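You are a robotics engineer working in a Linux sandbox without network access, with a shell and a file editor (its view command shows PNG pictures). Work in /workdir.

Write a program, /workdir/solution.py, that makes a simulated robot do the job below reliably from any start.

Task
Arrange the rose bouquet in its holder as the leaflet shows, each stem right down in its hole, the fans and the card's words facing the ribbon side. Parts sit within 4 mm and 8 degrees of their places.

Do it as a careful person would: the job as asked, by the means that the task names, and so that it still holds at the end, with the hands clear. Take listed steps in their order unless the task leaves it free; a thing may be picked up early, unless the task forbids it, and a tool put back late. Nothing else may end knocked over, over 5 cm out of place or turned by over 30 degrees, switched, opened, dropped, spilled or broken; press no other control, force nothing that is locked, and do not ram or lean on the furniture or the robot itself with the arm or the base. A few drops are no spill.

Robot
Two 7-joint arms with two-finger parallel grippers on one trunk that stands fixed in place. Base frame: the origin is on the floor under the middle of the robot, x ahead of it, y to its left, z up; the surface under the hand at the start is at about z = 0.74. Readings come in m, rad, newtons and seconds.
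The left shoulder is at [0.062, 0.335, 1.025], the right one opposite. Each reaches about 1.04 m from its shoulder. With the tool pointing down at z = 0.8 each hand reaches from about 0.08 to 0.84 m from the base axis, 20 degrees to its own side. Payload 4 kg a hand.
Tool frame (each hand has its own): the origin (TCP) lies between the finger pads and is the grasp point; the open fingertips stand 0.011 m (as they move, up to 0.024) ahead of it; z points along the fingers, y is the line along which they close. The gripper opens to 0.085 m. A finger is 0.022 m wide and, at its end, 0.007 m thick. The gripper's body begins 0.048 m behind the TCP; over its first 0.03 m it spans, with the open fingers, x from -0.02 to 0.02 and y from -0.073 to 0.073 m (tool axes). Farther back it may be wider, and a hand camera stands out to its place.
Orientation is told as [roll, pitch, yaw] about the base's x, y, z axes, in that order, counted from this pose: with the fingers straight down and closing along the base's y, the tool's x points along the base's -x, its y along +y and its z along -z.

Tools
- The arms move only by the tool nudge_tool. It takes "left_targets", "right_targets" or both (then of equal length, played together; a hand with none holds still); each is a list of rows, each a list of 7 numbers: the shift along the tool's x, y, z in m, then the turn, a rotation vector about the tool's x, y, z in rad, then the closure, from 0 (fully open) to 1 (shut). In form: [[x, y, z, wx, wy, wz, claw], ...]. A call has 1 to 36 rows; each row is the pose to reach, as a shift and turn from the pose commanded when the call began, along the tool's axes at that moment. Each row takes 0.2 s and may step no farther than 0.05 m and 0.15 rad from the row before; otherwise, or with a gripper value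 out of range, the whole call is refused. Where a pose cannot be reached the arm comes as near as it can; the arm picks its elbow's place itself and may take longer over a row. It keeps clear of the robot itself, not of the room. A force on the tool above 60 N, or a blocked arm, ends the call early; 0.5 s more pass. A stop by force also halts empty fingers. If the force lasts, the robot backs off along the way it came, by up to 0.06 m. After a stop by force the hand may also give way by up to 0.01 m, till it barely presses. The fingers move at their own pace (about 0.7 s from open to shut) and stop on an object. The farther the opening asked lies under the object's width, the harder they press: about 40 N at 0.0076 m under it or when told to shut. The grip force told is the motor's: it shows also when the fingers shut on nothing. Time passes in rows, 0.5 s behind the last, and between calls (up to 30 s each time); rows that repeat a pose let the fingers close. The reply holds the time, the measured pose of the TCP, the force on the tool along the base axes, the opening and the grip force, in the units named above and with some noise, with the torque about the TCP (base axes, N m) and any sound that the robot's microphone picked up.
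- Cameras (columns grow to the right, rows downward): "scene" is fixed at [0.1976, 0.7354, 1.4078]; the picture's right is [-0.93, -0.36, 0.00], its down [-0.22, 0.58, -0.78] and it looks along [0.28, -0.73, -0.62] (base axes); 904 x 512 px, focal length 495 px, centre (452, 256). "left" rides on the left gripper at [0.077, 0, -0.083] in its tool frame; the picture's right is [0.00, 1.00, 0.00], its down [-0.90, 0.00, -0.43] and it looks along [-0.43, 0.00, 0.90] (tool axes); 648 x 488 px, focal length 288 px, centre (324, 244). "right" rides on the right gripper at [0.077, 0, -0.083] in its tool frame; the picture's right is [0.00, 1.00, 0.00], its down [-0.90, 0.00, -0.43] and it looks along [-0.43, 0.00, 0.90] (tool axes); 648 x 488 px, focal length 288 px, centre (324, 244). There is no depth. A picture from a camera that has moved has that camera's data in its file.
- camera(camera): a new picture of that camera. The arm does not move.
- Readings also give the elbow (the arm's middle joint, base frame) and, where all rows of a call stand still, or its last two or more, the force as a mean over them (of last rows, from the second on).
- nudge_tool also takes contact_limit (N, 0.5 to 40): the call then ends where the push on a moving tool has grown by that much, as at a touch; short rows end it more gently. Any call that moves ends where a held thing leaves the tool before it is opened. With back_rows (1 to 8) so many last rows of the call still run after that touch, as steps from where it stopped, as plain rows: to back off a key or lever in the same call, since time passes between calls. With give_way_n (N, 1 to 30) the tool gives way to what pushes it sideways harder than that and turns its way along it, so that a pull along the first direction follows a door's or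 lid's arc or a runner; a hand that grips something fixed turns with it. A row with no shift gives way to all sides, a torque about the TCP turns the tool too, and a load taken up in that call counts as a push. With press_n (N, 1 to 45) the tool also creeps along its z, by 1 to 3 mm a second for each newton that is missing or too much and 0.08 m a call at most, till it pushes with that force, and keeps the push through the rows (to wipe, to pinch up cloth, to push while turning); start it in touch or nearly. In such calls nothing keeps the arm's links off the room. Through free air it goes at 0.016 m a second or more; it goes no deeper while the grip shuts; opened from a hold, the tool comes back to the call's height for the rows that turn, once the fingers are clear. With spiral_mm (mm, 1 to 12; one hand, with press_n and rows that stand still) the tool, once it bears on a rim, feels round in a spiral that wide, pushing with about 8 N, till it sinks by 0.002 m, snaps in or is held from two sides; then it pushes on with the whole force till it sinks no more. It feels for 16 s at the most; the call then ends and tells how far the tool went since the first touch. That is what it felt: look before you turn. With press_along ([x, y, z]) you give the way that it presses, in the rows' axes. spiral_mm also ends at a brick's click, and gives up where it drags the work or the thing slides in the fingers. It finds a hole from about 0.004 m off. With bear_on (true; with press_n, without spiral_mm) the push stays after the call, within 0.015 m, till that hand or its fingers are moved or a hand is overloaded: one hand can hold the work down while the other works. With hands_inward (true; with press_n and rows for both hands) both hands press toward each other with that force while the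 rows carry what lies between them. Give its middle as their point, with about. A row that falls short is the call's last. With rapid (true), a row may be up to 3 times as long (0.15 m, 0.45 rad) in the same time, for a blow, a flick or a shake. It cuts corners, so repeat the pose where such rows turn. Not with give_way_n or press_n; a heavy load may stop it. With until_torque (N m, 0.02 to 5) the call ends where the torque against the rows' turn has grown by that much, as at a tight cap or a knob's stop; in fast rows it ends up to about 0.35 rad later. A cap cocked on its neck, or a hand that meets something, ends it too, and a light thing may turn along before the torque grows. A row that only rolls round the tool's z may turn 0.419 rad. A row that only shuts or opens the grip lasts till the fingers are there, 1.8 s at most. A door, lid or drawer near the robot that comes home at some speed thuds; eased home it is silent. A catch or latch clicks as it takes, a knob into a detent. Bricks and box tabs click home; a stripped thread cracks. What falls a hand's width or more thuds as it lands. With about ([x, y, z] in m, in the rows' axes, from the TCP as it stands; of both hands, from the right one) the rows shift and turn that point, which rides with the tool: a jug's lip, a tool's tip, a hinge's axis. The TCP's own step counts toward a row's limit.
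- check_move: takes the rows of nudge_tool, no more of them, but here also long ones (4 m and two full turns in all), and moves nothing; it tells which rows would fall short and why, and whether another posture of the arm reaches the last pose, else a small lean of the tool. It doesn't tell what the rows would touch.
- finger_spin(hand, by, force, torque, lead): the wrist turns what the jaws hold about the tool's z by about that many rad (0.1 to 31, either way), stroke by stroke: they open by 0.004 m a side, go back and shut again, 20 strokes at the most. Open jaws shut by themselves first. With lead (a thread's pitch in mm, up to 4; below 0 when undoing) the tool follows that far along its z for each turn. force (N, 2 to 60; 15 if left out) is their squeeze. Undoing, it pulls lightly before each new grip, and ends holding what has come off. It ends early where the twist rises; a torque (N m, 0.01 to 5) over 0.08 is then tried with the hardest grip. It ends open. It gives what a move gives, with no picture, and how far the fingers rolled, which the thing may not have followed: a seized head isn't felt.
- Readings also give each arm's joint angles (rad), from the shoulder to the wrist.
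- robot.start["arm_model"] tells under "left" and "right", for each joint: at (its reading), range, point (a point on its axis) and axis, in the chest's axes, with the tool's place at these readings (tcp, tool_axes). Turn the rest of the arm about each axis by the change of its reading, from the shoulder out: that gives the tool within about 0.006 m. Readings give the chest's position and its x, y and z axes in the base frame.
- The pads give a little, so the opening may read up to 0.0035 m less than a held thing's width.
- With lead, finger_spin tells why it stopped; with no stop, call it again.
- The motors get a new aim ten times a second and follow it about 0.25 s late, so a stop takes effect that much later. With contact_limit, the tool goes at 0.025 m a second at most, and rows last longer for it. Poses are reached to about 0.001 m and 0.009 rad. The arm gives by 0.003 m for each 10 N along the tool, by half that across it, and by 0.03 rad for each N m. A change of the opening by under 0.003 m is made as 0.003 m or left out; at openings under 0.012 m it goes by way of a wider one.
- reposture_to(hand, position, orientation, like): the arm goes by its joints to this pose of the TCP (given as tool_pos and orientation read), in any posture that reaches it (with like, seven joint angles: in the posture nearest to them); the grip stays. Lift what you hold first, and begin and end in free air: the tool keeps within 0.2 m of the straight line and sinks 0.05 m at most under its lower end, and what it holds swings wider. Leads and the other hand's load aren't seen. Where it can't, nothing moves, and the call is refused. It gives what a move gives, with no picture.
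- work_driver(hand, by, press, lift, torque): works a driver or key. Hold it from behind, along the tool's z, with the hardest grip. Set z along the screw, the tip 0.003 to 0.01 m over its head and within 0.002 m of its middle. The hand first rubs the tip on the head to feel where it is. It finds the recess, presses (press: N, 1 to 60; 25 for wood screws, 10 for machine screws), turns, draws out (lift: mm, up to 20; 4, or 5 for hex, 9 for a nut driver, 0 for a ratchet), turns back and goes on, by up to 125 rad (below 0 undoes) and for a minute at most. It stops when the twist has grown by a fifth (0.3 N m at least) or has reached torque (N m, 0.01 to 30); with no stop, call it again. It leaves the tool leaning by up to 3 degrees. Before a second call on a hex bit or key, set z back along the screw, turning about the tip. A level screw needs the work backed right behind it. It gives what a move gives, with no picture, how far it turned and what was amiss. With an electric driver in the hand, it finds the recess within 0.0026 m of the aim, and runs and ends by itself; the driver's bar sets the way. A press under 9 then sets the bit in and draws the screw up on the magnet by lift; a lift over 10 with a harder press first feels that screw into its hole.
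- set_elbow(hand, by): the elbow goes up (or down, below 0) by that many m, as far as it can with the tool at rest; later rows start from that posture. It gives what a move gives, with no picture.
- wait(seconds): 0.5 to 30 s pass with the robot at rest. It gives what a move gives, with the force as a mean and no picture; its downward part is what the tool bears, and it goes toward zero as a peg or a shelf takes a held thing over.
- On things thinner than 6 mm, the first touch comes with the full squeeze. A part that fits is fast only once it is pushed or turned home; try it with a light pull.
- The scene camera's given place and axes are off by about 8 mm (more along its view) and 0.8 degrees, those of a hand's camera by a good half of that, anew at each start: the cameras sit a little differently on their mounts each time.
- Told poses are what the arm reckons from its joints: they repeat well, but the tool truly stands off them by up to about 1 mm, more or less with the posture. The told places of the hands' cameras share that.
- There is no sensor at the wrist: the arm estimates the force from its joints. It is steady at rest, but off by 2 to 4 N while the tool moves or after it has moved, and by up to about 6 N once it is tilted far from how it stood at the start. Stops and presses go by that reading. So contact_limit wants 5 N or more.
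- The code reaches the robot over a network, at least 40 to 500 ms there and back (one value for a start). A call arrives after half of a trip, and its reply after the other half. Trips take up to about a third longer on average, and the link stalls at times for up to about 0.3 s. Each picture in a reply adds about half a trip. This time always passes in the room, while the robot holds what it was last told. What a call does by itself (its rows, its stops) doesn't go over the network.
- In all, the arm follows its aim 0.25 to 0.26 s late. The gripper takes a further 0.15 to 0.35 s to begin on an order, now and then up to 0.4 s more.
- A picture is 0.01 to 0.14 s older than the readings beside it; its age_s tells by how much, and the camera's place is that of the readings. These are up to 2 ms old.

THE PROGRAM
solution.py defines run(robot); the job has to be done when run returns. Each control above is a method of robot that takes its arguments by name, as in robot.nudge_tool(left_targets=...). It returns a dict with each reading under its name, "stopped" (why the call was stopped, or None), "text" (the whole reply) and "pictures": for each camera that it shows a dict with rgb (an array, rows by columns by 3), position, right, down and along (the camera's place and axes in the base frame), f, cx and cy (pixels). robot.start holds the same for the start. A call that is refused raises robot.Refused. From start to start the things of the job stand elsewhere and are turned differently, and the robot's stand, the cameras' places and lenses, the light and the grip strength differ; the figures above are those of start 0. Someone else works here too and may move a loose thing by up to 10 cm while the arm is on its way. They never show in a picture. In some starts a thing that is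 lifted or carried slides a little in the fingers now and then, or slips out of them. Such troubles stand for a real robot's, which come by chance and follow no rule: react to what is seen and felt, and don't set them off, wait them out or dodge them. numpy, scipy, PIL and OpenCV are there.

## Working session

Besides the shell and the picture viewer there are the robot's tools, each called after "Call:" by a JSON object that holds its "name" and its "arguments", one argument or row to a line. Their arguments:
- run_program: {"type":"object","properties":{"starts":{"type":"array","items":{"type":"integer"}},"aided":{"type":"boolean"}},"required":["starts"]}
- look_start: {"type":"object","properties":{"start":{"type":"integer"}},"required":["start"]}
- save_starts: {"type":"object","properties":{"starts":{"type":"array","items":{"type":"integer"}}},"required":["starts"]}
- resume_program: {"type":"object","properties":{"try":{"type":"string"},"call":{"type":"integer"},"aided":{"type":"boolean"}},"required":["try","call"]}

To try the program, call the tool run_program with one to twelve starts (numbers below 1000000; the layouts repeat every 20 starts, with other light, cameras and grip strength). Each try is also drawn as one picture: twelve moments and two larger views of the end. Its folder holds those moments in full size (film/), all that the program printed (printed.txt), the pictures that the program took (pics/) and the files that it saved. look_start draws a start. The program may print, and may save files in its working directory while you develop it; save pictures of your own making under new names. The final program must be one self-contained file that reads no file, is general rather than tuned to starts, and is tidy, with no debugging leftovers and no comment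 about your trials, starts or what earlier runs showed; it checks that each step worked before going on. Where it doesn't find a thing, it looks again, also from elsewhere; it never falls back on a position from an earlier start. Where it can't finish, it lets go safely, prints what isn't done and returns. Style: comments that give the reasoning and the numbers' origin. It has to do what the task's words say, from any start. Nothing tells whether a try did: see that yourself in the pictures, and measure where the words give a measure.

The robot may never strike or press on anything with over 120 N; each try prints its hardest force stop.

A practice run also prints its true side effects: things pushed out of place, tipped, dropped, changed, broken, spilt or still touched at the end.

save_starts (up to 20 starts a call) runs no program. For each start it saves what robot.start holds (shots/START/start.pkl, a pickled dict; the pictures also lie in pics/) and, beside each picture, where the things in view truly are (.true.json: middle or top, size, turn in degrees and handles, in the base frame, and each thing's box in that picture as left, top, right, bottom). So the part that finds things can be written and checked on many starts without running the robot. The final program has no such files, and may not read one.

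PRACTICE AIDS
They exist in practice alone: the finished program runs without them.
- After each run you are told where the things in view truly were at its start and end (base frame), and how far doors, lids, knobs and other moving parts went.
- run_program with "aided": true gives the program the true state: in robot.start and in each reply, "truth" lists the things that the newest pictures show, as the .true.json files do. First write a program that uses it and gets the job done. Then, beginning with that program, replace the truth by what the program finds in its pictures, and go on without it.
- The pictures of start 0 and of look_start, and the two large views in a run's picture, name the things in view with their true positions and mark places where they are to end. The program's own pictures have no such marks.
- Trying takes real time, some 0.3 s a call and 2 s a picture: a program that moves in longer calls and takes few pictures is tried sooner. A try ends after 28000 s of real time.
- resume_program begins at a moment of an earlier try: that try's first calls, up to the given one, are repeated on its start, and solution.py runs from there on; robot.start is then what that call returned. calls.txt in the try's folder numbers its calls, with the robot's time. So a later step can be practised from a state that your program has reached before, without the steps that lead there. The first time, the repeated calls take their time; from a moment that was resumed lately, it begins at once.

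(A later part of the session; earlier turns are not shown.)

```bash
cd /workdir && cat src/j_job.py src/g_cell.py
```

```text
# ----------------------------------------------------------------------------------------------
# The job
# ----------------------------------------------------------------------------------------------

MOST_STEPS = 160       # the job takes 36 if each part can go straight to its slot
MOST_SETBACKS = 40
MOST_SURVEYS = 24
MOST_ATTEMPTS = 4      # at a slot, with one grip
FAULTS = Setback, LookupError, ValueError, cv2.error      # the last three from a fit that has nothing to go by
# Where the right and the left camera aim in a survey: first at the middles of the table's halves,
# then, while something is missing, toward its near, far and left parts.
SURVEY_AIMS = [[(0.49, -0.28), (0.46, 0.24)], [(0.40, -0.12), (0.44, 0.46)], [(0.58, -0.36), (0.56, 0.10)]]


@dataclass
class Errand:
    """What is to become of the part in the hand."""
    slot: Slot
    origin: np.ndarray
    attempts: int = 0


class Job:
    def __init__(self, robot):
        self.cell = Cell(robot)
        self.scene, self.planner = self.cell.scene, Planner(self.cell)
        self.hands = Hands(self.cell, self.planner)
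        self.arms = self.cell.right, self.cell.left
        self.surveys = 0
        self.survey_due = True
        self.errand = None
        self.measured = None       # the arm that has measured the holder or the rack since it was last touched, and which

    def loaded(self):
        return next((arm for arm in self.arms if arm.load), None)

    def survey_table(self):
        """Pictures of the whole table, from other sides each time, until all parts are accounted for."""
        for aims in SURVEY_AIMS:
            views, phase = [], 0.2 + 0.4 * self.surveys
            self.surveys += 1
            for arm, aim in zip(self.arms, aims):
                views += self.cell.look(arm, overview(np.r_[aim, TABLE + 0.04], phase))
                if not self.scene.holder:
                    calibrate(arm, [view for view in views if view.arm is arm])
                    balance(arm, [view for view in views if view.arm is arm])
            self.scene.find_furniture(views)
            self.scene.take_stock(self.scene.survey(views), list(self.scene.loose))
            if not self.scene.missing():
                break
        self.survey_due, self.measured = False, None

    def inspect(self, arm, slot, slope=73 * DEG, count=3):
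        """Measures a slot with the camera of the arm that will fill it, and checks what is in the holder."""
        base = self.scene.base(slot)
        for _ in range(3):
            target = carry(base.place, slot.mouth * (1 if slot.in_rack else [0.6, 0.5, 1]))
            survey = Survey(self.cell.look(arm, self.cell.round_about(arm, target, slope, 0.24, count)))
            if not self.scene.follow(survey, base):
                break
        self.measured = arm, base
        if slot.in_rack:
            self.scene.put(base, survey.by_empty_holes(base.place))
            return
        seen = self.scene.measure_holes(survey)
        for filled in self.scene.slots:
            if filled.part and self.scene.check_slot(survey, filled, seen) is False:
                self.scene.loose.append(replace(filled.part, score=0))
                filled.part = None
                raise Surprise(f"the {filled.name} is not to be seen in its place")

    def look_closely(self, arm, part):
        """Returns the parts that this look has found, or found again."""
        count, slope = (3, 62 * DEG) if part.standing else (4, 60 * DEG)
        target = part.middle if part.standing else carry(part.place, part.kind.middle * 0.7)
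        views = self.cell.look(arm, self.cell.round_about(arm, target, slope, 0.25, count))
        survey = self.scene.survey(views)
        if length(self.scene.rack.middle - target) < 0.2:
            self.scene.follow(survey, self.scene.rack)
        near = [other for other in self.scene.loose if length(other.middle - part.middle) < 0.12]
        self.scene.take_stock(survey, near, {other.kind for other in near})
        return [other for other in self.scene.loose if other.certain and length(other.middle - part.middle) < 0.12]

    def next_plan(self):
        """A plan whose part, and whose slot, the acting arm has just seen for itself; None if all slots are filled."""
        seen, plan = {}, None
        for _ in range(10):
            slots = self.scene.next_slots()
            if not slots:
                return None
            parts = [part for part in self.scene.loose if any(slot.kind is part.kind for slot in slots)]
            doubted = next((part for part in parts if not part.certain and part not in seen), None)
            if doubted:
                arm = self.planner.nearer_first(doubted.middle)[0]
                seen |= {doubted: None} | dict.fromkeys(self.look_closely(arm, doubted), arm)
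                continue
            parts = [part for part in parts if part.certain]
            # The arm that has looked keeps the task, unless its look has shown that to be much harder.
            again = plan and self.planner.choose([part for part in parts if seen.get(part) is plan.arm] or parts, slots, [plan.arm])
            plan = again if again and again.cost < plan.cost + 1.5 else self.planner.choose(parts, slots)
            if not plan:
                raise Surprise(f"no part for the {slots[0].name} " + ("can be gripped" if parts else "is to be seen"))
            if plan.slot and self.measured != (plan.arm, self.scene.base(plan.slot)):
                self.inspect(plan.arm, plan.slot)
            elif seen.get(plan.part) is plan.arm:
                return plan
            seen |= dict.fromkeys(self.look_closely(plan.arm, plan.part), plan.arm)
        raise Surprise("the parts don't look the same from one look to the next")

    def take_next(self):
        plan = self.next_plan()
        if plan:
            self.errand = Errand(plan.slot, plan.part.middle)
            self.hands.pick(plan)

    def deliver(self, arm):
        """Brings the load to its slot. If that keeps failing it is put aside, to be gripped anew."""
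        errand = self.errand
        self.hands.check_load(arm)
        if errand.slot and errand.attempts >= MOST_ATTEMPTS:
            holes = [] if errand.slot.in_rack else self.planner.parking(arm.load)
            errand.slot, errand.attempts = next((hole for hole in holes if self.planner.seat(arm, hole)), None), 0
        errand.attempts += 1
        slot = errand.slot
        if not slot:
            part = self.hands.lay_down(arm, errand.origin)
        else:
            if self.measured != (arm, self.scene.base(slot)):
                self.inspect(arm, slot)
            if not slot.depth:
                self.hands.gauge_strip(arm)
            elif arm.grip.final or arm.grip.width > STEM:
                self.hands.gauge_stem(arm, 0.04 * (errand.attempts - 1))
            visit = self.planner.seat(arm, slot)
            if not visit:
                errand.attempts = MOST_ATTEMPTS
                raise Setback(f"the {slot.name} can't be set in as it is held")
            self.measured = None
            part = self.hands.seat(arm, slot, visit)
        if slot in self.scene.slots:
            slot.part = part
        else:
            self.scene.loose.append(replace(part, laid=part.laid + 1))

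    def step(self):
        """Does the next thing that is due. Returns False once a last look has found all parts in their slots."""
        if self.loaded():
            self.deliver(self.loaded())
        elif self.survey_due:
            if not self.surveys:
                self.cell.unfold()
            self.survey_table()
        elif self.scene.open_slots():
            self.take_next()
        else:
            self.inspect(self.planner.nearer_first(self.scene.holder.middle)[0], self.scene.slots[1], 58 * DEG, 4)
            return False
        return True

    def take_note(self, fault):
        print(f"Setback: {fault}")
        self.survey_due |= type(fault) is not Setback
        if self.loaded() and not self.loaded().holds_something():
            self.loaded().load, self.survey_due = None, True

    def finish(self):
        """Puts down what is still held, draws both arms back and tells what is left."""
        for arm in self.arms:
            try:
                if arm.load:
                    self.scene.loose.append(self.hands.lay_down(arm, self.errand.origin))
                self.cell.rest(arm)
            except FAULTS as fault:
                self.take_note(fault)
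        for slot in self.scene.open_slots():
            print(f"Not done: the {slot.name}")

    def do(self):
        setbacks = 0
        for _ in range(MOST_STEPS):
            try:
                if setbacks >= MOST_SETBACKS or self.surveys > MOST_SURVEYS or not self.step():
                    break
            except FAULTS as fault:
                setbacks += 1
                self.take_note(fault)
        self.finish()


def run(robot):
    Job(robot).do()


# ----------------------------------------------------------------------------------------------
# Moving about and looking
# ----------------------------------------------------------------------------------------------

# A target is put 11 degrees beside the tool's z: in the middle of what the fingers leave free.
SIGHT = np.array([-np.sin(11 * DEG), 0, np.cos(11 * DEG)])


class Cell:
    """Both arms, and how they get about among the things on the table."""

    def __init__(self, robot):
        self.robot, self.scene = robot, Scene()
        readings = dict(robot.start)
        self.left, self.right = Arm(robot, "left", readings), Arm(robot, "right", readings)

    def other(self, arm):
        return self.right if arm is self.left else self.left

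    def resting_posture(self, arm):
        """Drawn back and swung to the arm's own side, high over the table."""
        swing = np.sign(arm.shoulder[1] * arm.joint_axes[0, 2]) * 0.35
        return np.r_[swing, HIGH_POSTURE, np.clip(arm.angles[6], -2, 2)]

    def unfold(self):
        """Brings both arms from whatever posture they start in to the elbow-up one."""
        for arm in (self.right, self.left):
            arm.glide(shifted(arm.tool, Z * max(0, 1.12 - arm.tool[2, 3])))
            arm.reposture(self.resting_posture(arm))

    def reach(self, arm, goal, make_way=True):
        """Takes the arm to a posture, if there is a way; the other arm makes way if it has to."""
        other = self.other(arm)
        way = None
        if arm.room(goal[None], other.solids())[0] > 0.03 or not make_way:
            way = arm.route(goal, self.scene.solids() + other.solids())
        if way is None and make_way and self.rest(other):
            way = arm.route(goal, self.scene.solids() + other.solids())
        if way is not None:
            arm.follow(way, self.scene.solids())
        return way is not None

    def travel(self, arm, goal, make_way=True):
        if not self.reach(arm, goal, make_way):
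            arm.glide(shifted(arm.tool, Z * np.clip(1.1 - arm.tool[2, 3], 0, 0.04)), 0.005, contact_limit=TOUCH)
            raise Setback(f"no clear way for the {arm.side} arm")

    def rest(self, arm):
        posture = self.resting_posture(arm)
        return np.abs(posture - arm.angles).max() < 0.3 or self.reach(arm, posture, make_way=False)

    def begin(self, arm, visit):
        """Takes the arm to where a visit begins. Visits are planned with the other arm out of the way."""
        self.rest(self.other(arm))
        self.travel(arm, visit.posture)

    def snap(self, arm):
        picture = self.robot.camera(camera=arm.side)["pictures"][arm.side]
        own = [solid.at(arm.tool) for solid in finger_solids(arm.width) + HAND_SOLIDS[:1]]
        own += arm.load.solids(arm.tool @ arm.hold) if arm.load else []
        return View(picture, arm, own + self.other(arm).solids())

    def viewpoint(self, arm, target, azimuth, slope, distance, solids):
        """A posture that looks at the target from about this side, slope and distance, or None.

        The picture is best upright, with the fingers beyond the target; where the arm can't do
        that, it is rolled, and then the viewpoint is shifted.
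        """
        shifts = itertools.product((0, 0.2, -0.2, 0.4), (1, 0.85, 1.2, 1.4), (0, 0.3, -0.3), np.arange(-3, 5) * np.pi / 4)
        costs, tools = [], []
        for steeper, farther, aside, roll in shifts:
            outward = heading(azimuth + aside, min(slope + steeper, 1.55))
            axes = frame(-outward, -Z) @ turn(roll * Z) @ frame(SIGHT, X).T
            tools.append(pose(target + outward * distance * farther - axes @ CAMERA_PLACE, axes))
            costs.append(4 * abs(steeper) + 3 * abs(farther - 1) + 2 * abs(aside) + 0.35 * abs(roll))
        for batch in np.array_split(np.argsort(costs), 12):
            postures, reached = arm.solve(np.array(tools)[batch])
            if reached.any():
                postures, cost = postures[reached], np.array(costs)[batch][reached]
                cost += 0.15 * np.abs(postures - arm.angles).max(1) + 100 * (arm.room(postures, solids) < 0.025)
                if cost.min() < 100:
                    return postures[np.argmin(cost)]
        return None

    def round_about(self, arm, target, slope, distance, count):
        """Sights from all sides of the target, turned so that the least is in their way."""
        solids = [solid for solid in self.scene.solids() if solid.distance(target) > 0.01]
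        facing = np.arctan2(*(arm.shoulder - target)[1::-1])
        rings = [facing + (share + np.arange(count)) * 2 * np.pi / count for share in (0, 0.5, 0.25, 0.75)]
        azimuths = min(rings, key=lambda ring: sum(any(solid.hides(target + distance * heading(azimuth, slope), target)
                                                       for solid in solids) for azimuth in ring))
        return [(target, azimuth, slope, distance) for azimuth in azimuths]

    def look(self, arm, sights):
        """Pictures from these (target, azimuth, slope, distance), in the order that winds the wrist least.
        If the arm can't get two of them, the other one helps."""
        views = []
        for looker in (arm, self.other(arm)):
            postures = [self.viewpoint(looker, *sight, self.scene.solids()) for sight in sights]
            postures = sorted((p for p in postures if p is not None), key=lambda p: p[6])
            if postures and abs(postures[-1][6] - looker.angles[6]) < abs(postures[0][6] - looker.angles[6]):
                postures.reverse()
            views += [self.snap(looker) for posture in postures if self.reach(looker, posture)]
            if len(views) > 1:
                return views
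        raise Setback("neither camera can get a look")


def overview(middle, phase=0.0):
    """Sights that cover half the table. The slanting ones tell heights; the steep ones see between
    the things, and they aim apart, without which the camera's mount could not be told from them."""
    ring = [(middle, phase + n * np.pi / 3, 57 * DEG, 0.42) for n in range(6)]
    offsets = [[0.08, 0.13, 0], [-0.08, -0.13, 0], [0.1, -0.1, 0], [-0.1, 0.1, 0]]
    return ring + [(middle + offset, phase + azimuth * DEG, 80 * DEG, 0.38) for offset, azimuth in zip(offsets, (90, 270, 180, 0))]
```

```bash
cd /workdir && cat src/e_survey.py
```

```text
# ----------------------------------------------------------------------------------------------
# Finding the things in a set of pictures
# ----------------------------------------------------------------------------------------------

WOOD_TINT = np.array([0.18, -0.28])      # the table's log(red / green) and log(blue / green) in white light
NEUTRAL = 128                            # evidence is kept in bytes, from 0 (against) to 255 (for)
STEM_AXES = np.array([frame(way) for way in sphere(1500)])      # 5 degrees apart
FALLEN_AXES = np.array([frame(way, np.cross(Z, way)) for way in sphere(9000) if abs(way[2]) < 0.8])      # 2 degrees apart, x level


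def ramp(values, zero, one):
    return np.clip((values - zero) / (one - zero), 0, 1)


def tints(view):
    """log(red / green), log(blue / green) and the brightness: the first two don't change in a shadow."""
    light = cv2.GaussianBlur(view.rgb.astype(np.float32), (0, 0), 0.7) + 4
    red, green, blue = cv2.split(np.log(light))
    return red - green - view.arm.cast[0], blue - green - view.arm.cast[1], light.max(2)


def balance(arm, views):
    """Finds the camera's colour cast from the table, which fills most of each picture."""
    arm.cast, found = np.zeros(2, np.float32), []
    for view in views:
        red, blue, bright = (part[:280] for part in tints(view))
        wood = (red > 0.05) & (red < 0.45) & (blue < -0.13) & (blue > -0.7) & (bright > 100) & (bright < 245)
        if wood.sum() > 5000:
            found.append([np.median(red[wood]), np.median(blue[wood])])
    if found:
        arm.cast = (np.median(found, 0) - WOOD_TINT).astype(np.float32)


def cover(view, solids, margin):
    """The pixels that the solids cover, and a margin round them."""
    mask, to_camera = np.zeros(view.rgb.shape[:2], np.uint8), inverse(view.place)
    for solid in solids:
        points = solid.skin(max(solid.half.min() * 0.7, solid.half.max() / 6) if solid.is_round else 0.06)
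        points = points[carry(to_camera, points)[:, 2] > 0.02]
        if len(points) > 2:
            cv2.fillConvexPoly(mask, cv2.convexHull(np.round(view.project(points)).astype(np.int32)), 1)
    return cv2.dilate(mask, np.ones((2 * margin + 1,) * 2, np.uint8)) > 0


def crimson_share(red, blue, bright):
    return ramp(red, 0.3, 0.5) * ramp(blue, -0.4, -0.25) * ramp(bright, 14, 30)


def colour_evidence(view):
    """For each colour a map of what each pixel says about a thing of that colour being in line with it.

    Bare wood speaks against it. Another colour does so only weakly, since that may be a thing in front,
    and green hardly at all, since every rose is partly behind its own leaves.
    """
    red, blue, bright = tints(view)
    lit = ramp(bright, 14, 30)
    pale = ramp(np.abs(red - 0.03), 0.13, 0.08) * ramp(blue, -0.19, -0.11) * ramp(bright, 30, 50)
    green = ramp(red, 0.06, -0.16) * ramp(blue, -0.1, -0.2) * lit
    shares = {
        "green": green,
        "sage": green * ramp(blue, -0.52, -0.36),
        "red": ramp(red, 0.8, 1.4) * lit,
        "crimson": crimson_share(red, blue, bright),
        "pink": ramp(blue - 0.15 * red, -0.12, 0) * ramp(red, 0.06, 0.16) * ramp(red, 1.1, 0.8) * ramp(bright, 35, 55),
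        "white": pale,
        "gold": ramp(blue + red, -0.22, -0.5) * ramp(red, -0.08, 0.02) * lit,
    }
    wood = ramp(red, 0, 0.1) * ramp(red, 0.55, 0.4) * ramp(blue, -0.1, -0.17) * ramp(bright, 25, 45)
    against = np.maximum(wood, 0.3 - 0.22 * green)
    maps = {colour: share - (1 - share) * against for colour, share in shares.items()}
    maps["wood"] = 2 * ramp(blue - red, -0.26, -0.36) * wood - np.maximum(wood, ramp(blue - red, -0.36, -0.26))
    pine = np.log(bright) - 2 * blue             # the rails are lighter and yellower than their board
    maps["pine"] = wood * np.clip(3 * (pine - cv2.blur(pine * wood, (45, 45)) / (cv2.blur(wood, (45, 45)) + 1e-3)), -1, 1)
    hidden = cover(view, view.robot_parts, 7)
    return {colour: (NEUTRAL + 127 * layer * ~hidden).astype(np.uint8) for colour, layer in maps.items()}


def change_evidence(views, contrast):
    """For pictures from a camera that stood still: maps of what is in one of them and not in most others.
    What is crimson is kept apart, since the narrow end of a fan's leaf would pass for its stick."""
    logs = np.log(np.array([cv2.GaussianBlur(view.rgb, (0, 0), 0.6) for view in views], np.float32) + 12)
    changes = logs - np.median(logs, 0)
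    changes -= np.median(changes[:, ::8, ::8], (1, 2), keepdims=True)      # the exposure may differ
    leaves = [crimson_share(*tints(view)) for view in views]
    return [{"change": (255 * ramp(change / contrast, 0.22, 1) * (1 - leaf)).astype(np.uint8), "crimson": (255 * leaf).astype(np.uint8)}
            for change, leaf in zip(length(changes), leaves)]


class Survey:
    """Pictures of one state of the table. A thing is where its marks meet their colours in all of them."""

    def __init__(self, views, maps=None, firm=()):
        self.views = views
        self.firm = list(firm)      # the solids that a flower may lie on, and can't lie in
        self.maps = maps or [colour_evidence(view) for view in views]
        self.blurred = {}
        self.random = np.random.default_rng(0)

    def of(self, thing, solids):
        """The part of the survey that has a free sight of the thing past these solids."""
        chosen = [n for n, view in enumerate(self.views) if view.sees(thing.middle, solids)]
        return Survey([self.views[n] for n in chosen], [self.maps[n] for n in chosen], self.firm)

    def draft(self):
        """A copy, in which things can be explained away for the time being."""
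        return Survey(self.views, [{colour: layer.copy() for colour, layer in maps.items()} for maps in self.maps], self.firm)

    def confine(self, table):
        """Leaves only what is seen against the table: walls and floor are as pale as a white rose."""
        top = Solid.box((0.004, TABLE_DEPTH - 0.01), (0.01, TABLE_WIDTH - 0.01), (0, 0.001)).at(table.place)
        self.blurred = {}
        for view, maps in zip(self.views, self.maps):
            beyond = ~cover(view, [top], 0)
            for layer in maps.values():
                layer[beyond] = NEUTRAL

    def explain(self, solids, colours, margin=2, hides_wood=False):
        """Takes what a known thing shows out of the evidence, so that nothing else is built on it."""
        self.blurred = {}
        for view, maps in zip(self.views, self.maps):
            mask = np.flatnonzero(cover(view, solids, margin))
            for colour, layer in maps.items():
                part = layer.ravel()[mask]
                known = NEUTRAL if colour in colours else np.maximum(part, NEUTRAL)
                layer.ravel()[mask] = known if hides_wood else np.where(part < 50, part, known)

    def explain_leaflet(self, leaflet):
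        self.explain([picture.at(leaflet.place) for picture in LEAFLET_PRINT], LEAFLET.colours, 2, True)
        self.explain(leaflet.solids(), {"white"}, 3, True)

    def sample(self, colour, blur, points):
        """The evidence of each view at the points (two leading axes), from -1 to 1. In a coarse search,
        with much blur, votes against count little: they would drown thin things."""
        lowest = 100 if blur >= 2 and colour not in ("wood", "pine") else 0
        points, votes = points.astype(np.float32), np.full((len(self.views),) + points.shape[:2], NEUTRAL, np.uint8)
        probes = points.reshape(-1, 3)[::points.size // 300 + 1]
        for number, view in enumerate(self.views):
            if view.shows(probes).any():
                key = number, colour, blur
                if key not in self.blurred:
                    self.blurred[key] = cv2.GaussianBlur(np.maximum(self.maps[number][colour], lowest), (0, 0), blur)
                votes[number] = cv2.remap(self.blurred[key], view.project(points), None, cv2.INTER_LINEAR, borderValue=NEUTRAL)
        return (votes.astype(np.float32) - NEUTRAL) / 127

    def votes(self, mark, blur, places):
        """What each view says of each point of a mark, at each pose. A flat mark seen edge on tells nothing."""
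        votes = self.sample(mark.colour, blur, carry(places, mark.points))
        if mark.flat:
            sights = unit(np.array([view.eye for view in self.views])[:, None] - carry(places, mark.points.mean(0)))
            votes *= ramp(np.abs((sights * places[:, :3, 1]).sum(-1, keepdims=True)), 0.08, 0.35)
        return votes

    def rate(self, marks, blur, places):
        """How well each pose suits a thing with these marks: the sum of the views' votes."""
        return np.concatenate([sum(mark.weight * self.votes(mark, blur, part).mean(2).sum(0) for mark in marks)
                               for part in np.array_split(places, len(places) // 1500 + 1)]) / sum(abs(mark.weight) for mark in marks)

    def agreement(self, marks, place):
        """How far the pixels that say anything about the thing are for it, from -1 to 1."""
        votes = [mark.weight * self.votes(mark, 0.3, place[None]) for mark in marks]
        said = sum(np.abs(vote).mean((1, 2)).sum() + 0.3 * abs(mark.weight) for mark, vote in zip(marks, votes))
        return float(sum(vote.mean((1, 2)).sum() for vote in votes) / said)

    def verdict(self, kind, marks, place):
        """The score of a thing. That of a part on a stem is told by its top, for which the stem can vouch
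        if the top is half hidden."""
        if not kind.bare:
            return self.agreement(marks, place)
        top = self.agreement(marks[:1], place)
        stem = ramp(self.agreement(marks[1:], place), 0.6, 0.85) if marks[1:] else 0
        return max(top, min(2 * top + 0.4 * stem, self.agreement(marks[:2], place)))

    def refine(self, kind, place, shift, twist, marks=None, about=None):
        """Climbs from a pose to the best one near by. `shift` and `twist` are the first steps along
        and about the base's axes; a zero keeps that freedom fixed."""
        marks, about = marks or kind.marks, kind.middle if about is None else about
        spread = np.diag(np.r_[np.ones(3) * shift, np.ones(3) * twist])
        ground = [solid for solid in self.firm if kind.bare and solid.distance(carry(place, kind.middle)) < 0.04]
        for blur in [2.5] * 4 + [1] * 7:
            steps = self.random.normal(size=(100, 6)) @ spread
            steps[0] = 0
            pivot = carry(place, about)
            places = pose(pivot + steps[:, :3], turn(steps[:, 3:])) @ shifted(place, -pivot)
            sunk = -clearance(carry(places, marks[0].points[::2]), ground, 0)
            best = steps[np.argsort(self.rate(marks, blur, places) - 300 * sunk)[-12:]]
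            step = best.mean(0)
            place = pose(pivot + step[:3], turn(step[3:])) @ shifted(place, -pivot)
            sizes, ways = np.linalg.eigh(0.35 * spread.T @ spread + 0.65 * best.T @ best / len(best))
            spread = (ways * np.sqrt(np.maximum(sizes, 0))).T
        return Thing(kind, place, self.verdict(kind, marks, place))

    def best_of(self, fits, marks=None):
        fits = [fit for fit in fits if fit]
        if not fits:
            return None
        ratings = self.rate(marks or fits[0].kind.marks, 1, np.array([fit.place for fit in fits]))
        # What is seen often gathers many votes even if it only half fits, so the score counts too.
        return fits[np.argmax([max(rating, 0.01) * fit.score * abs(fit.score) for rating, fit in zip(ratings, fits)])]

    def peaks(self, colour, heights, blur, apart, count):
        """The points within the arms' reach where most pictures agree on a colour."""
        points = lattice(np.arange(0.2, 0.88, 0.007), np.arange(-0.8, 0.72, 0.007), heights)
        strength = np.concatenate([self.sample(colour, blur, part[None]).sum(0)[0]
                                   for part in np.array_split(points, len(points) // 20000 + 1)])
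        points, strength, found = points[strength > 0], strength[strength > 0], []
        while len(points) and len(found) < count:
            found.append(points[np.argmax(strength)])
            keep = length(points - found[-1]) > apart
            points, strength = points[keep], strength[keep]
        return np.reshape(found, (-1, 3))

    def find_level(self, kind, spots, yaws, blur, tries=4):
        """The best fit of a thing that stands level, from a search over these spots and turns."""
        if not len(spots):
            return None
        places = pose(spots[:, None], turn(np.outer(yaws, Z))).reshape(-1, 4, 4)
        coarse = [replace(mark, points=mark.points[::len(mark.points) // 20 + 1]) for mark in kind.marks]
        ratings, fits = self.rate(coarse, blur, places), []
        for _ in range(tries):
            best = places[np.argmax(ratings)]
            fits.append(self.refine(kind, best, [0.006, 0.006, 0], [0, 0, 0.05]))
            ratings[(length(places[:, :3, 3] - best[:3, 3]) < 0.03) & (places[:, :3, 0] @ best[:3, 0] > 0.9)] = -np.inf
        return self.best_of(fits)

    def stood(self, thing, holes):
        """The thing fitted anew with its tip in the hole under it, or None if it can't be standing in one."""
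        gaps = length((holes + thing.kind.middle - thing.middle) * [1, 1, thing.kind in ROSES])
        if gaps.min() > 0.022:
            return None
        kind, place = thing.kind, pose(holes[np.argmin(gaps)], frame(Z, thing.place[:3, 0]))
        # Against green foam a stem tells nothing, and no hole has more than 8 degrees of play.
        fit = self.refine(kind, place, 0, [0.03, 0.03, 0.05], kind.marks[:1] if kind in ROSES else None, 0 * Z)
        place = fit.place if fit.axis[2] > np.cos(8 * DEG) else place
        return Thing(kind, place, self.verdict(kind, kind.marks, place), standing=True)

    def oddness(self, kind, places, heads):
        """What speaks against each pose of a flower, in votes: a stem that runs through a firm thing or
        through one of these heads, and less, one whose lower half rests on nothing."""
        stems = carry(places, np.outer(np.linspace(0, kind.size - 0.035, 9), Z))
        through = sum(length(stems - head).min(1) < 0.014 for head in heads)
        return (10 * ramp(clearance(stems, self.firm, 0), -0.004, -0.010) + 5 * through
                + len(self.views) / 12 * ramp(clearance(stems[:, :6], self.firm, 0.03), 0.012, 0.028))

    def pointing(self, thing, marks, heads, known=()):
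        """A flower whose middle is known, fitted in the likeliest of its directions, or a known one. Next
        to a thin stem the first search is coarse, so several of its results are followed up."""
        kind, starts = thing.kind, list(known)
        places = pose(thing.middle - STEM_AXES @ kind.middle, STEM_AXES)
        ratings = self.rate(marks, 2, places) - self.oddness(kind, places, heads)
        for _ in range(4):
            starts.append(places[np.argmax(ratings)])
            ratings[STEM_AXES[:, :, 2] @ starts[-1][:3, 2] > np.cos(11 * DEG)] = -np.inf
< truncated lines 255-338 >
...a colour. Each one is taken out of the evidence before the next is sought."""
        colour = kind.marks[0].colour
        ball = [Mark(colour, 1, sphere(40) * 0.0165 + kind.middle), Mark(colour, 0.3, sphere(8) * 0.007 + kind.middle)]
        heads = []
        for _ in range(count):
            places = pose(self.peaks(colour, np.arange(0.758, 0.92, 0.009), 5, 0.014, 10) - kind.middle)
            best = places[np.argsort(self.rate(ball, 2, places))[-3:]] if len(places) else []
            head = self.best_of([self.refine(kind, place, 0.004, 0, ball) for place in best], ball)
            if not head or head.score < 0.1:
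                break
            heads.append(self.stood(head, holes) or head)
            # Where the light is strong, a pink head looks white.
            self.explain([Solid.rod(0.0195, 0.078, 0.110).at(head.place)], {colour, "white"}, 0)
        return heads

    def find_stems(self, heads, middles):
        """Gives each head its stem. The clearest comes first, so that it can be explained before the next."""
        def guess(head):
            return self.pointing(head, head.kind.marks[1:3], middles[length(middles - head.middle) > 0.001])

        for head in sorted(heads, key=lambda head: -guess(head)[1]):
            yield guess(head)[0]

    def find_sprig(self, holes, heads):
        fits = []
        for spot in self.peaks("sage", np.arange(0.755, 0.95, 0.009), 3, 0.025, 5):
            fit = self.refit(self.pointing(Thing(EUCALYPTUS, pose(spot - EUCALYPTUS.middle)), EUCALYPTUS.marks, heads)[0])
            fits.append(self.stood(fit, holes) if abs(fit.axis[2]) > 0.95 else fit)       # it can be upright only in a hole
        fits = [fit for fit in fits if fit and fit.score > 0]
        return max(fits, default=None, key=lambda fit: self.rate(EUCALYPTUS.marks, 1, fit.place[None]) * fit.score
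                   - (not fit.standing) * self.oddness(EUCALYPTUS, fit.place[None], heads))

    def find_upright_strip(self, kind, holes):
        """A strip by the row of holes in its top."""
        own, best, found = np.array(STRIP_HOLES[kind]), 1.5, None
        for (a, b), (first, second) in itertools.product(itertools.combinations(holes, 2), itertools.combinations(own, 2)):
            if abs(second - first - length(b - a)) < 0.002:
                gaps = length((a + np.outer(own - first, unit(b - a)))[:, None] - holes)
                met = gaps.min(1) < 0.004
                along, middle = np.polyfit(own[met], holes[gaps.argmin(1)[met]], 1)
                place = pose(middle, frame(Z - along * along[2], along))
                # A part of a longer row has holes where this strip would have none.
                on_it = (np.abs(carry(inverse(place), holes)) < [0.115, 0.005, 0.005]).all(1).sum()
                score = self.agreement(kind.marks, place)
                merit = 2 * met.sum() - on_it + 6 * (score - 0.8)
                if merit > best and middle[2] - kind.size > TABLE - 0.005:
                    best, found = merit, Thing(kind, place, score)
        return found

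    def find_toppled_strip(self, kind, known):
        """A strip by its outline: near a known pose or level on any face if that fits, or else leaning on something."""
        centre, half = kind.solids[0].place[:3, 3], kind.solids[0].half
        spots = self.peaks("green", np.arange(0.762, 0.86, 0.012), 7, 0.012, 30)
        if not len(spots):
            return None
        fits, yaws = [], spun(np.arange(0, 180, 8) * DEG)
        coarse = [replace(mark, points=mark.points[::4]) for mark in kind.marks]
        for up, height in zip(np.eye(3), half):
            places = pose(np.array([[*spot[:2], ground + height] for spot in spots for ground in (TABLE, BOARD)]))
            places = (places[:, None] @ yaws @ pose(axes=frame(up).T) @ pose(-centre)).reshape(-1, 4, 4)
            fits.append(self.refine(kind, places[np.argmax(self.rate(coarse, 3, places))], [0.008, 0.008, 0.002], [0, 0, 0.06], about=centre))
        leaning = (pose(spots[:4])[:, None] @ pose(axes=Rotation.random(800, 0).as_matrix()) @ pose(-centre)).reshape(-1, 4, 4)
        starts = [fit.place for fit in fits] + list(leaning[np.argsort(self.rate(coarse, 3, leaning))[-3:]])
        level = self.best_of(fits)
        free = [self.refine(kind, self.refine(kind, place, 0.008, 0.15, about=centre).place, 0.002, 0.04, about=centre) for place in starts]
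        free = self.best_of([fit for fit in free if clearance(fit.solids()[0].skin(0.02)[None], self.firm)[0] > -0.006])
        kept = self.best_of([self.refine(kind, place, 0.001, 0.01, about=centre) for place in known])
        fit = max([(fit.score + odds, fit) for fit, odds in ((kept, 0.05), (level, 0), (free, -0.05)) if fit], key=lambda pair: pair[0])[1]
        # Its top is the face that shows holes; if none does, it is the lowest one.
        rolls = np.arange(0, 2 * np.pi, np.pi / 2 if half[1] == half[2] else np.pi)
        places = fit.place @ pose(centre, turn(np.outer(rolls, X))) @ pose(-centre)
        votes = -1.5 * places[:, 2, 2]
        for view in self.views:
            holes, dots = view.project(carry(places, np.outer(STRIP_HOLES[kind], X))), dark_dots(view)
            facing = np.einsum("ni,ni->n", unit(view.eye - places[:, :3, 3]), places[:, :3, 2]) > 0.1
            votes += facing * (length(holes[:, :, None] - dots).min(2, initial=99) < 6).sum(1)
        return replace(fit, place=places[np.argmax(votes)])

    def words_in_front(self, card):
        """Above zero if the card's words are on the side that this pose takes for its front, below
        zero if they are on the other. They vary the brightness by a tenth and more; its back is blank."""
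        points, vote = carry(card, lattice(np.linspace(-0.018, 0.018, 24), 0, np.linspace(0.129, 0.151, 14))), 0
        for view in self.views:
            facing = unit(points.mean(0) - view.eye) @ card[:3, 1]
            if abs(facing) > 0.25 and view.sees(points.mean(0), []):
                grey = cv2.remap(view.rgb[..., 1], view.project(points[None].astype(np.float32)), None, cv2.INTER_LINEAR)
                vote += facing * np.clip(grey.std() / (grey.mean() + 1) - 0.05, -0.04, 0.04)
        return vote

    def find_held(self, kind, grip):
        """The pose of a held part from its bare stem, in maps of change that are placed in the tool's frame.

        The arms disagree by up to 3 mm on where the hand is. That shifts the stem to the same side
        in all pictures, whereas its true offset turns with the wrist; so both are found together.
        """
        hold, gripped = inverse(grip.place), grip.place[2, 3] + grip.place[2, 2] * (fingertip(grip.width) - 0.011)
        seen = min(kind.bare - 0.006, gripped - 0.012, 0.08)
        marks = [Mark("change", 1, sleeve(0, 0.005, seen, 6)), Mark("change", -0.6, sleeve(0.006, 0.002, seen - 0.005, 6)),
                 Mark("change", 0.2, sleeve(0, 0.001, 0.006, 1)), Mark("change", -0.2, sleeve(0, -0.006, -0.001, 1))]
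        if kind is FAN:
            marks += [Mark("crimson", 0.5, sleeve(0, 0.044, 0.054, 2)), Mark("crimson", -0.5, sleeve(0, 0.032, 0.042, 2))]
        pivot = carry(hold, gripped * Z)      # it can have pivoted in the grip, and a sheet can have slid far
        free = np.array([0.1, 1, 0.1] if grip.width <= STEM else [1, 1, 1])      # what is thin stays flat between the pads
        places = pose(pivot, turn(lattice(np.arange(-12, 13, 1.5), np.arange(-45, 46, 1.5), 0) * free * DEG)) @ shifted(hold, -pivot)
        places = np.vstack([places @ pose(-slide * Z) for slide in ((0, 0.015, 0.03) if kind in SHEETS else (0,))])
        middle, fits = self.views[0].middle, []
        aside = unit(np.subtract(*self.views[0].project(np.outer([0, 0.1], Z))))[::-1] * [1, -1]
        for pixels in range(-6, 7):
            for view in self.views:
                view.middle = middle + pixels * aside
            best = places[np.argmax(self.rate(marks[:2], 2, places))]
            slides = best @ pose(np.outer(np.arange(-0.02, 0.02, 0.002), Z))
            best = slides[np.argmax(self.rate(marks, 1, slides))]
            for shift, twist in ((0.0015, 0.03), (0.0005, 0.01)):
                best = self.refine(kind, best, shift, twist * free, marks, seen / 2 * Z).place
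            # All pictures but one must show the stem end at the same point.
            before, beyond = (self.sample("change", 0.7, carry(best[None], sleeve(0, *span, 1))).mean((1, 2)) > 0
                              for span in ((0.003, 0.009), (-0.009, -0.003)))
            score = self.agreement(marks[:1], best) * ((before & ~beyond).sum() >= len(self.views) - 1)
            # The stem tells nothing of the turn about itself; the pads set that.
            fits.append((self.rate(marks, 1, best[None])[0], Thing(kind, pose(best[:3, 3], frame(best[:3, 2], hold[:3, 0])), score)))
        return max(fits, key=lambda fit: fit[0])[1]

    def holes(self):
        """The places of the dark dots on green that three or more pictures agree on."""
        rays = []
        for view, maps in zip(self.views, self.maps):
            dots = dark_dots(view)
            round_about = cv2.blur(maps["green"], (13, 13))[dots[:, 1].astype(int), dots[:, 0].astype(int)]
            rays.append(view.rays(dots[round_about > 200]))
        eyes, guesses = np.array([view.eye for view in self.views]), [np.zeros((0, 3))]
        for i, k in itertools.combinations(range(len(eyes)), 2):
            a, b = np.repeat(rays[i], len(rays[k]), 0), np.tile(rays[k], (len(rays[i]), 1))
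            normal = np.cross(a, b)
            reach = (np.cross(eyes[k] - eyes[i], b) * normal).sum(1) / np.maximum(length(normal), 0.01) ** 2
            points = eyes[i] + a * reach[:, None]
            meet = (np.abs(unit(normal) @ (eyes[k] - eyes[i])) < 0.003) & (length(normal) > 0.2)
            guesses.append(points[meet & (points[:, 2] > TABLE) & (points[:, 2] < 0.9)])
        guesses, found = np.vstack(guesses), []
        while len(guesses):
            misses = [np.c_[length(np.cross((guesses - eye)[:, None], ways)), np.ones(len(guesses))]
                      for eye, ways in zip(eyes, rays)]
            support = np.maximum(1 - (np.array([miss.min(1) for miss in misses]) / 0.004) ** 2, 0)
            best = np.argmax(support.sum(0))
            if support[:, best].sum() < 2.3:
                break
            seen = [(n, np.argmin(misses[n][best])) for n in np.flatnonzero(support[:, best])]
            found.append(meeting_point([eyes[n] for n, _ in seen], [rays[n][m] for n, m in seen]))
            for n, m in seen:
                rays[n] = np.delete(rays[n], m, 0)
            guesses = guesses[support.sum(0) >= 2.3]
        return np.reshape(found, (-1, 3))


def held_strip_pitch(view, hold):
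    """How far a held strip has pivoted, from the way the two edges of its top run together. None if
    they don't run along the pads: an edge can get lost against another strip."""
    light = np.log(cv2.GaussianBlur(view.rgb, (0, 0), 1).astype(np.float32) + 12)
    ends = view.project(carry(hold, np.outer([-0.092, 0.092], X)))
    rows, edges = np.linspace(*np.clip(ends[:, 1], 0, 420), 130).astype(int), []
    for side in (-1, 1):
        columns = int(view.middle[0]) + side * np.arange(12, 150)
        steps = length(np.gradient(light[rows][:, columns], axis=1))
        first = np.argmax(steps > 0.07, 1)[:, None]
        weights = steps ** 2 * (np.abs(np.arange(len(columns)) - first - 1) <= 3) + 1e-9
        edge = weights @ columns / weights.sum(1)
        misses = np.abs(np.polyval(siegelslopes(edge, rows), rows) - edge)
        on_line = misses <= max(1, np.median(misses))
        ends = np.polyval(np.polyfit(rows[on_line], edge[on_line], 1), rows[[0, -1]])
        edges.append(view.rays(np.column_stack([ends, rows[[0, -1]]])))
    axis = unit(np.cross(np.cross(*edges[0]), np.cross(*edges[1])))
    if abs(axis[1]) > 0.01:
        return None
    return np.arctan(np.cross(hold[:3, 0], axis)[1] / (hold[:3, 0] @ axis))


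def find_held_strip(view, kind, hold):
    """The pose of a held strip from its holes and edges, in a picture of the holding hand that is
    placed in the tool's frame. The strip pivots easily between the pads, and seldom slides: seen from
    one side, a slide toward the camera looks much like none."""
    holes, dots, pitch = np.outer(STRIP_HOLES[kind], X), dark_dots(view, 25), held_strip_pitch(view, hold)
    likely, spread = [0, 0, pitch or 0], [0.001, 0.003, 0.15 if pitch is None else 0.03]
    pivot = 0.0175 * Z        # the middle of where the pads touch it

    def misses(moves):
        """Each hole's distance from the nearest dot in pixels, and how unlikely the move is."""
        places = pose(pivot + moves[..., :1] * X + moves[..., 1:2] * Z, turn(moves[..., 2:] * Y)) @ shifted(hold, -pivot)
        gaps = length(view.project(carry(places, holes))[..., None, :] - dots).min(-1, initial=8)
        return np.concatenate([gaps, 2 * np.arcsinh((moves - likely) / spread / 2)], -1), places

    moves = lattice(np.arange(-0.01, 0.0101, 0.001), np.arange(-0.016, 0.0121, 0.001), np.arange(-40, 41, 2) * DEG)
    best = moves[np.argmin(length(misses(moves)[0]))]
    gaps, place = misses(least_squares(lambda move: misses(move)[0], best, x_scale=[0.001, 0.001, 0.02]).x)
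    return Thing(kind, place, float((gaps[:len(holes)] < 5).sum() >= 2))


def meeting_point(eyes, rays):
    """The point nearest to all these sight lines."""
    across = np.eye(3) - np.einsum("ni,nj->nij", rays, rays)
    return np.linalg.lstsq(across.sum(0), np.einsum("nij,nj->i", across, eyes), rcond=None)[0]


def dark_dots(view, largest=15):
    """The centres of dark spots that are lighter on all sides and under so many pixels across: holes."""
    grey = view.rgb[..., 1].astype(np.float32) + 4
    core = cv2.GaussianBlur(grey, (0, 0), 1.2)
    ground = cv2.morphologyEx(cv2.GaussianBlur(grey, (0, 0), 0.8), cv2.MORPH_CLOSE,
                              cv2.getStructuringElement(cv2.MORPH_ELLIPSE, (largest, largest)))
    depth = 1 - core / ground
    labels, _ = ndimage.label(depth > 0.5 * np.maximum(cv2.dilate(depth, np.ones((9, 9))), 0.3))
    dots = []
    for number, (rows, columns) in enumerate(ndimage.find_objects(labels), 1):
        inside = min(rows.start, columns.start) > 3 and rows.stop < len(grey) - 3 and columns.stop < grey.shape[1] - 3
        high, wide = rows.stop - rows.start, columns.stop - columns.start
        if not inside or min(high, wide) < 2 or max(high, wide) > min(largest - 1, 2.5 * min(high, wide)):
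            continue
        window = np.s_[rows.start - 2:rows.stop + 2, columns.start - 2:columns.stop + 2]
        peak = depth[window][labels[window] == number].max()
        if peak > 0.25 and np.isin(labels[window], (0, number)).all():
            row, column = ndimage.center_of_mass(np.maximum(depth[window] - 0.3 * peak, 0))
            dots.append([columns.start - 2 + column, rows.start - 2 + row])
    return np.reshape(dots, (-1, 2))
```

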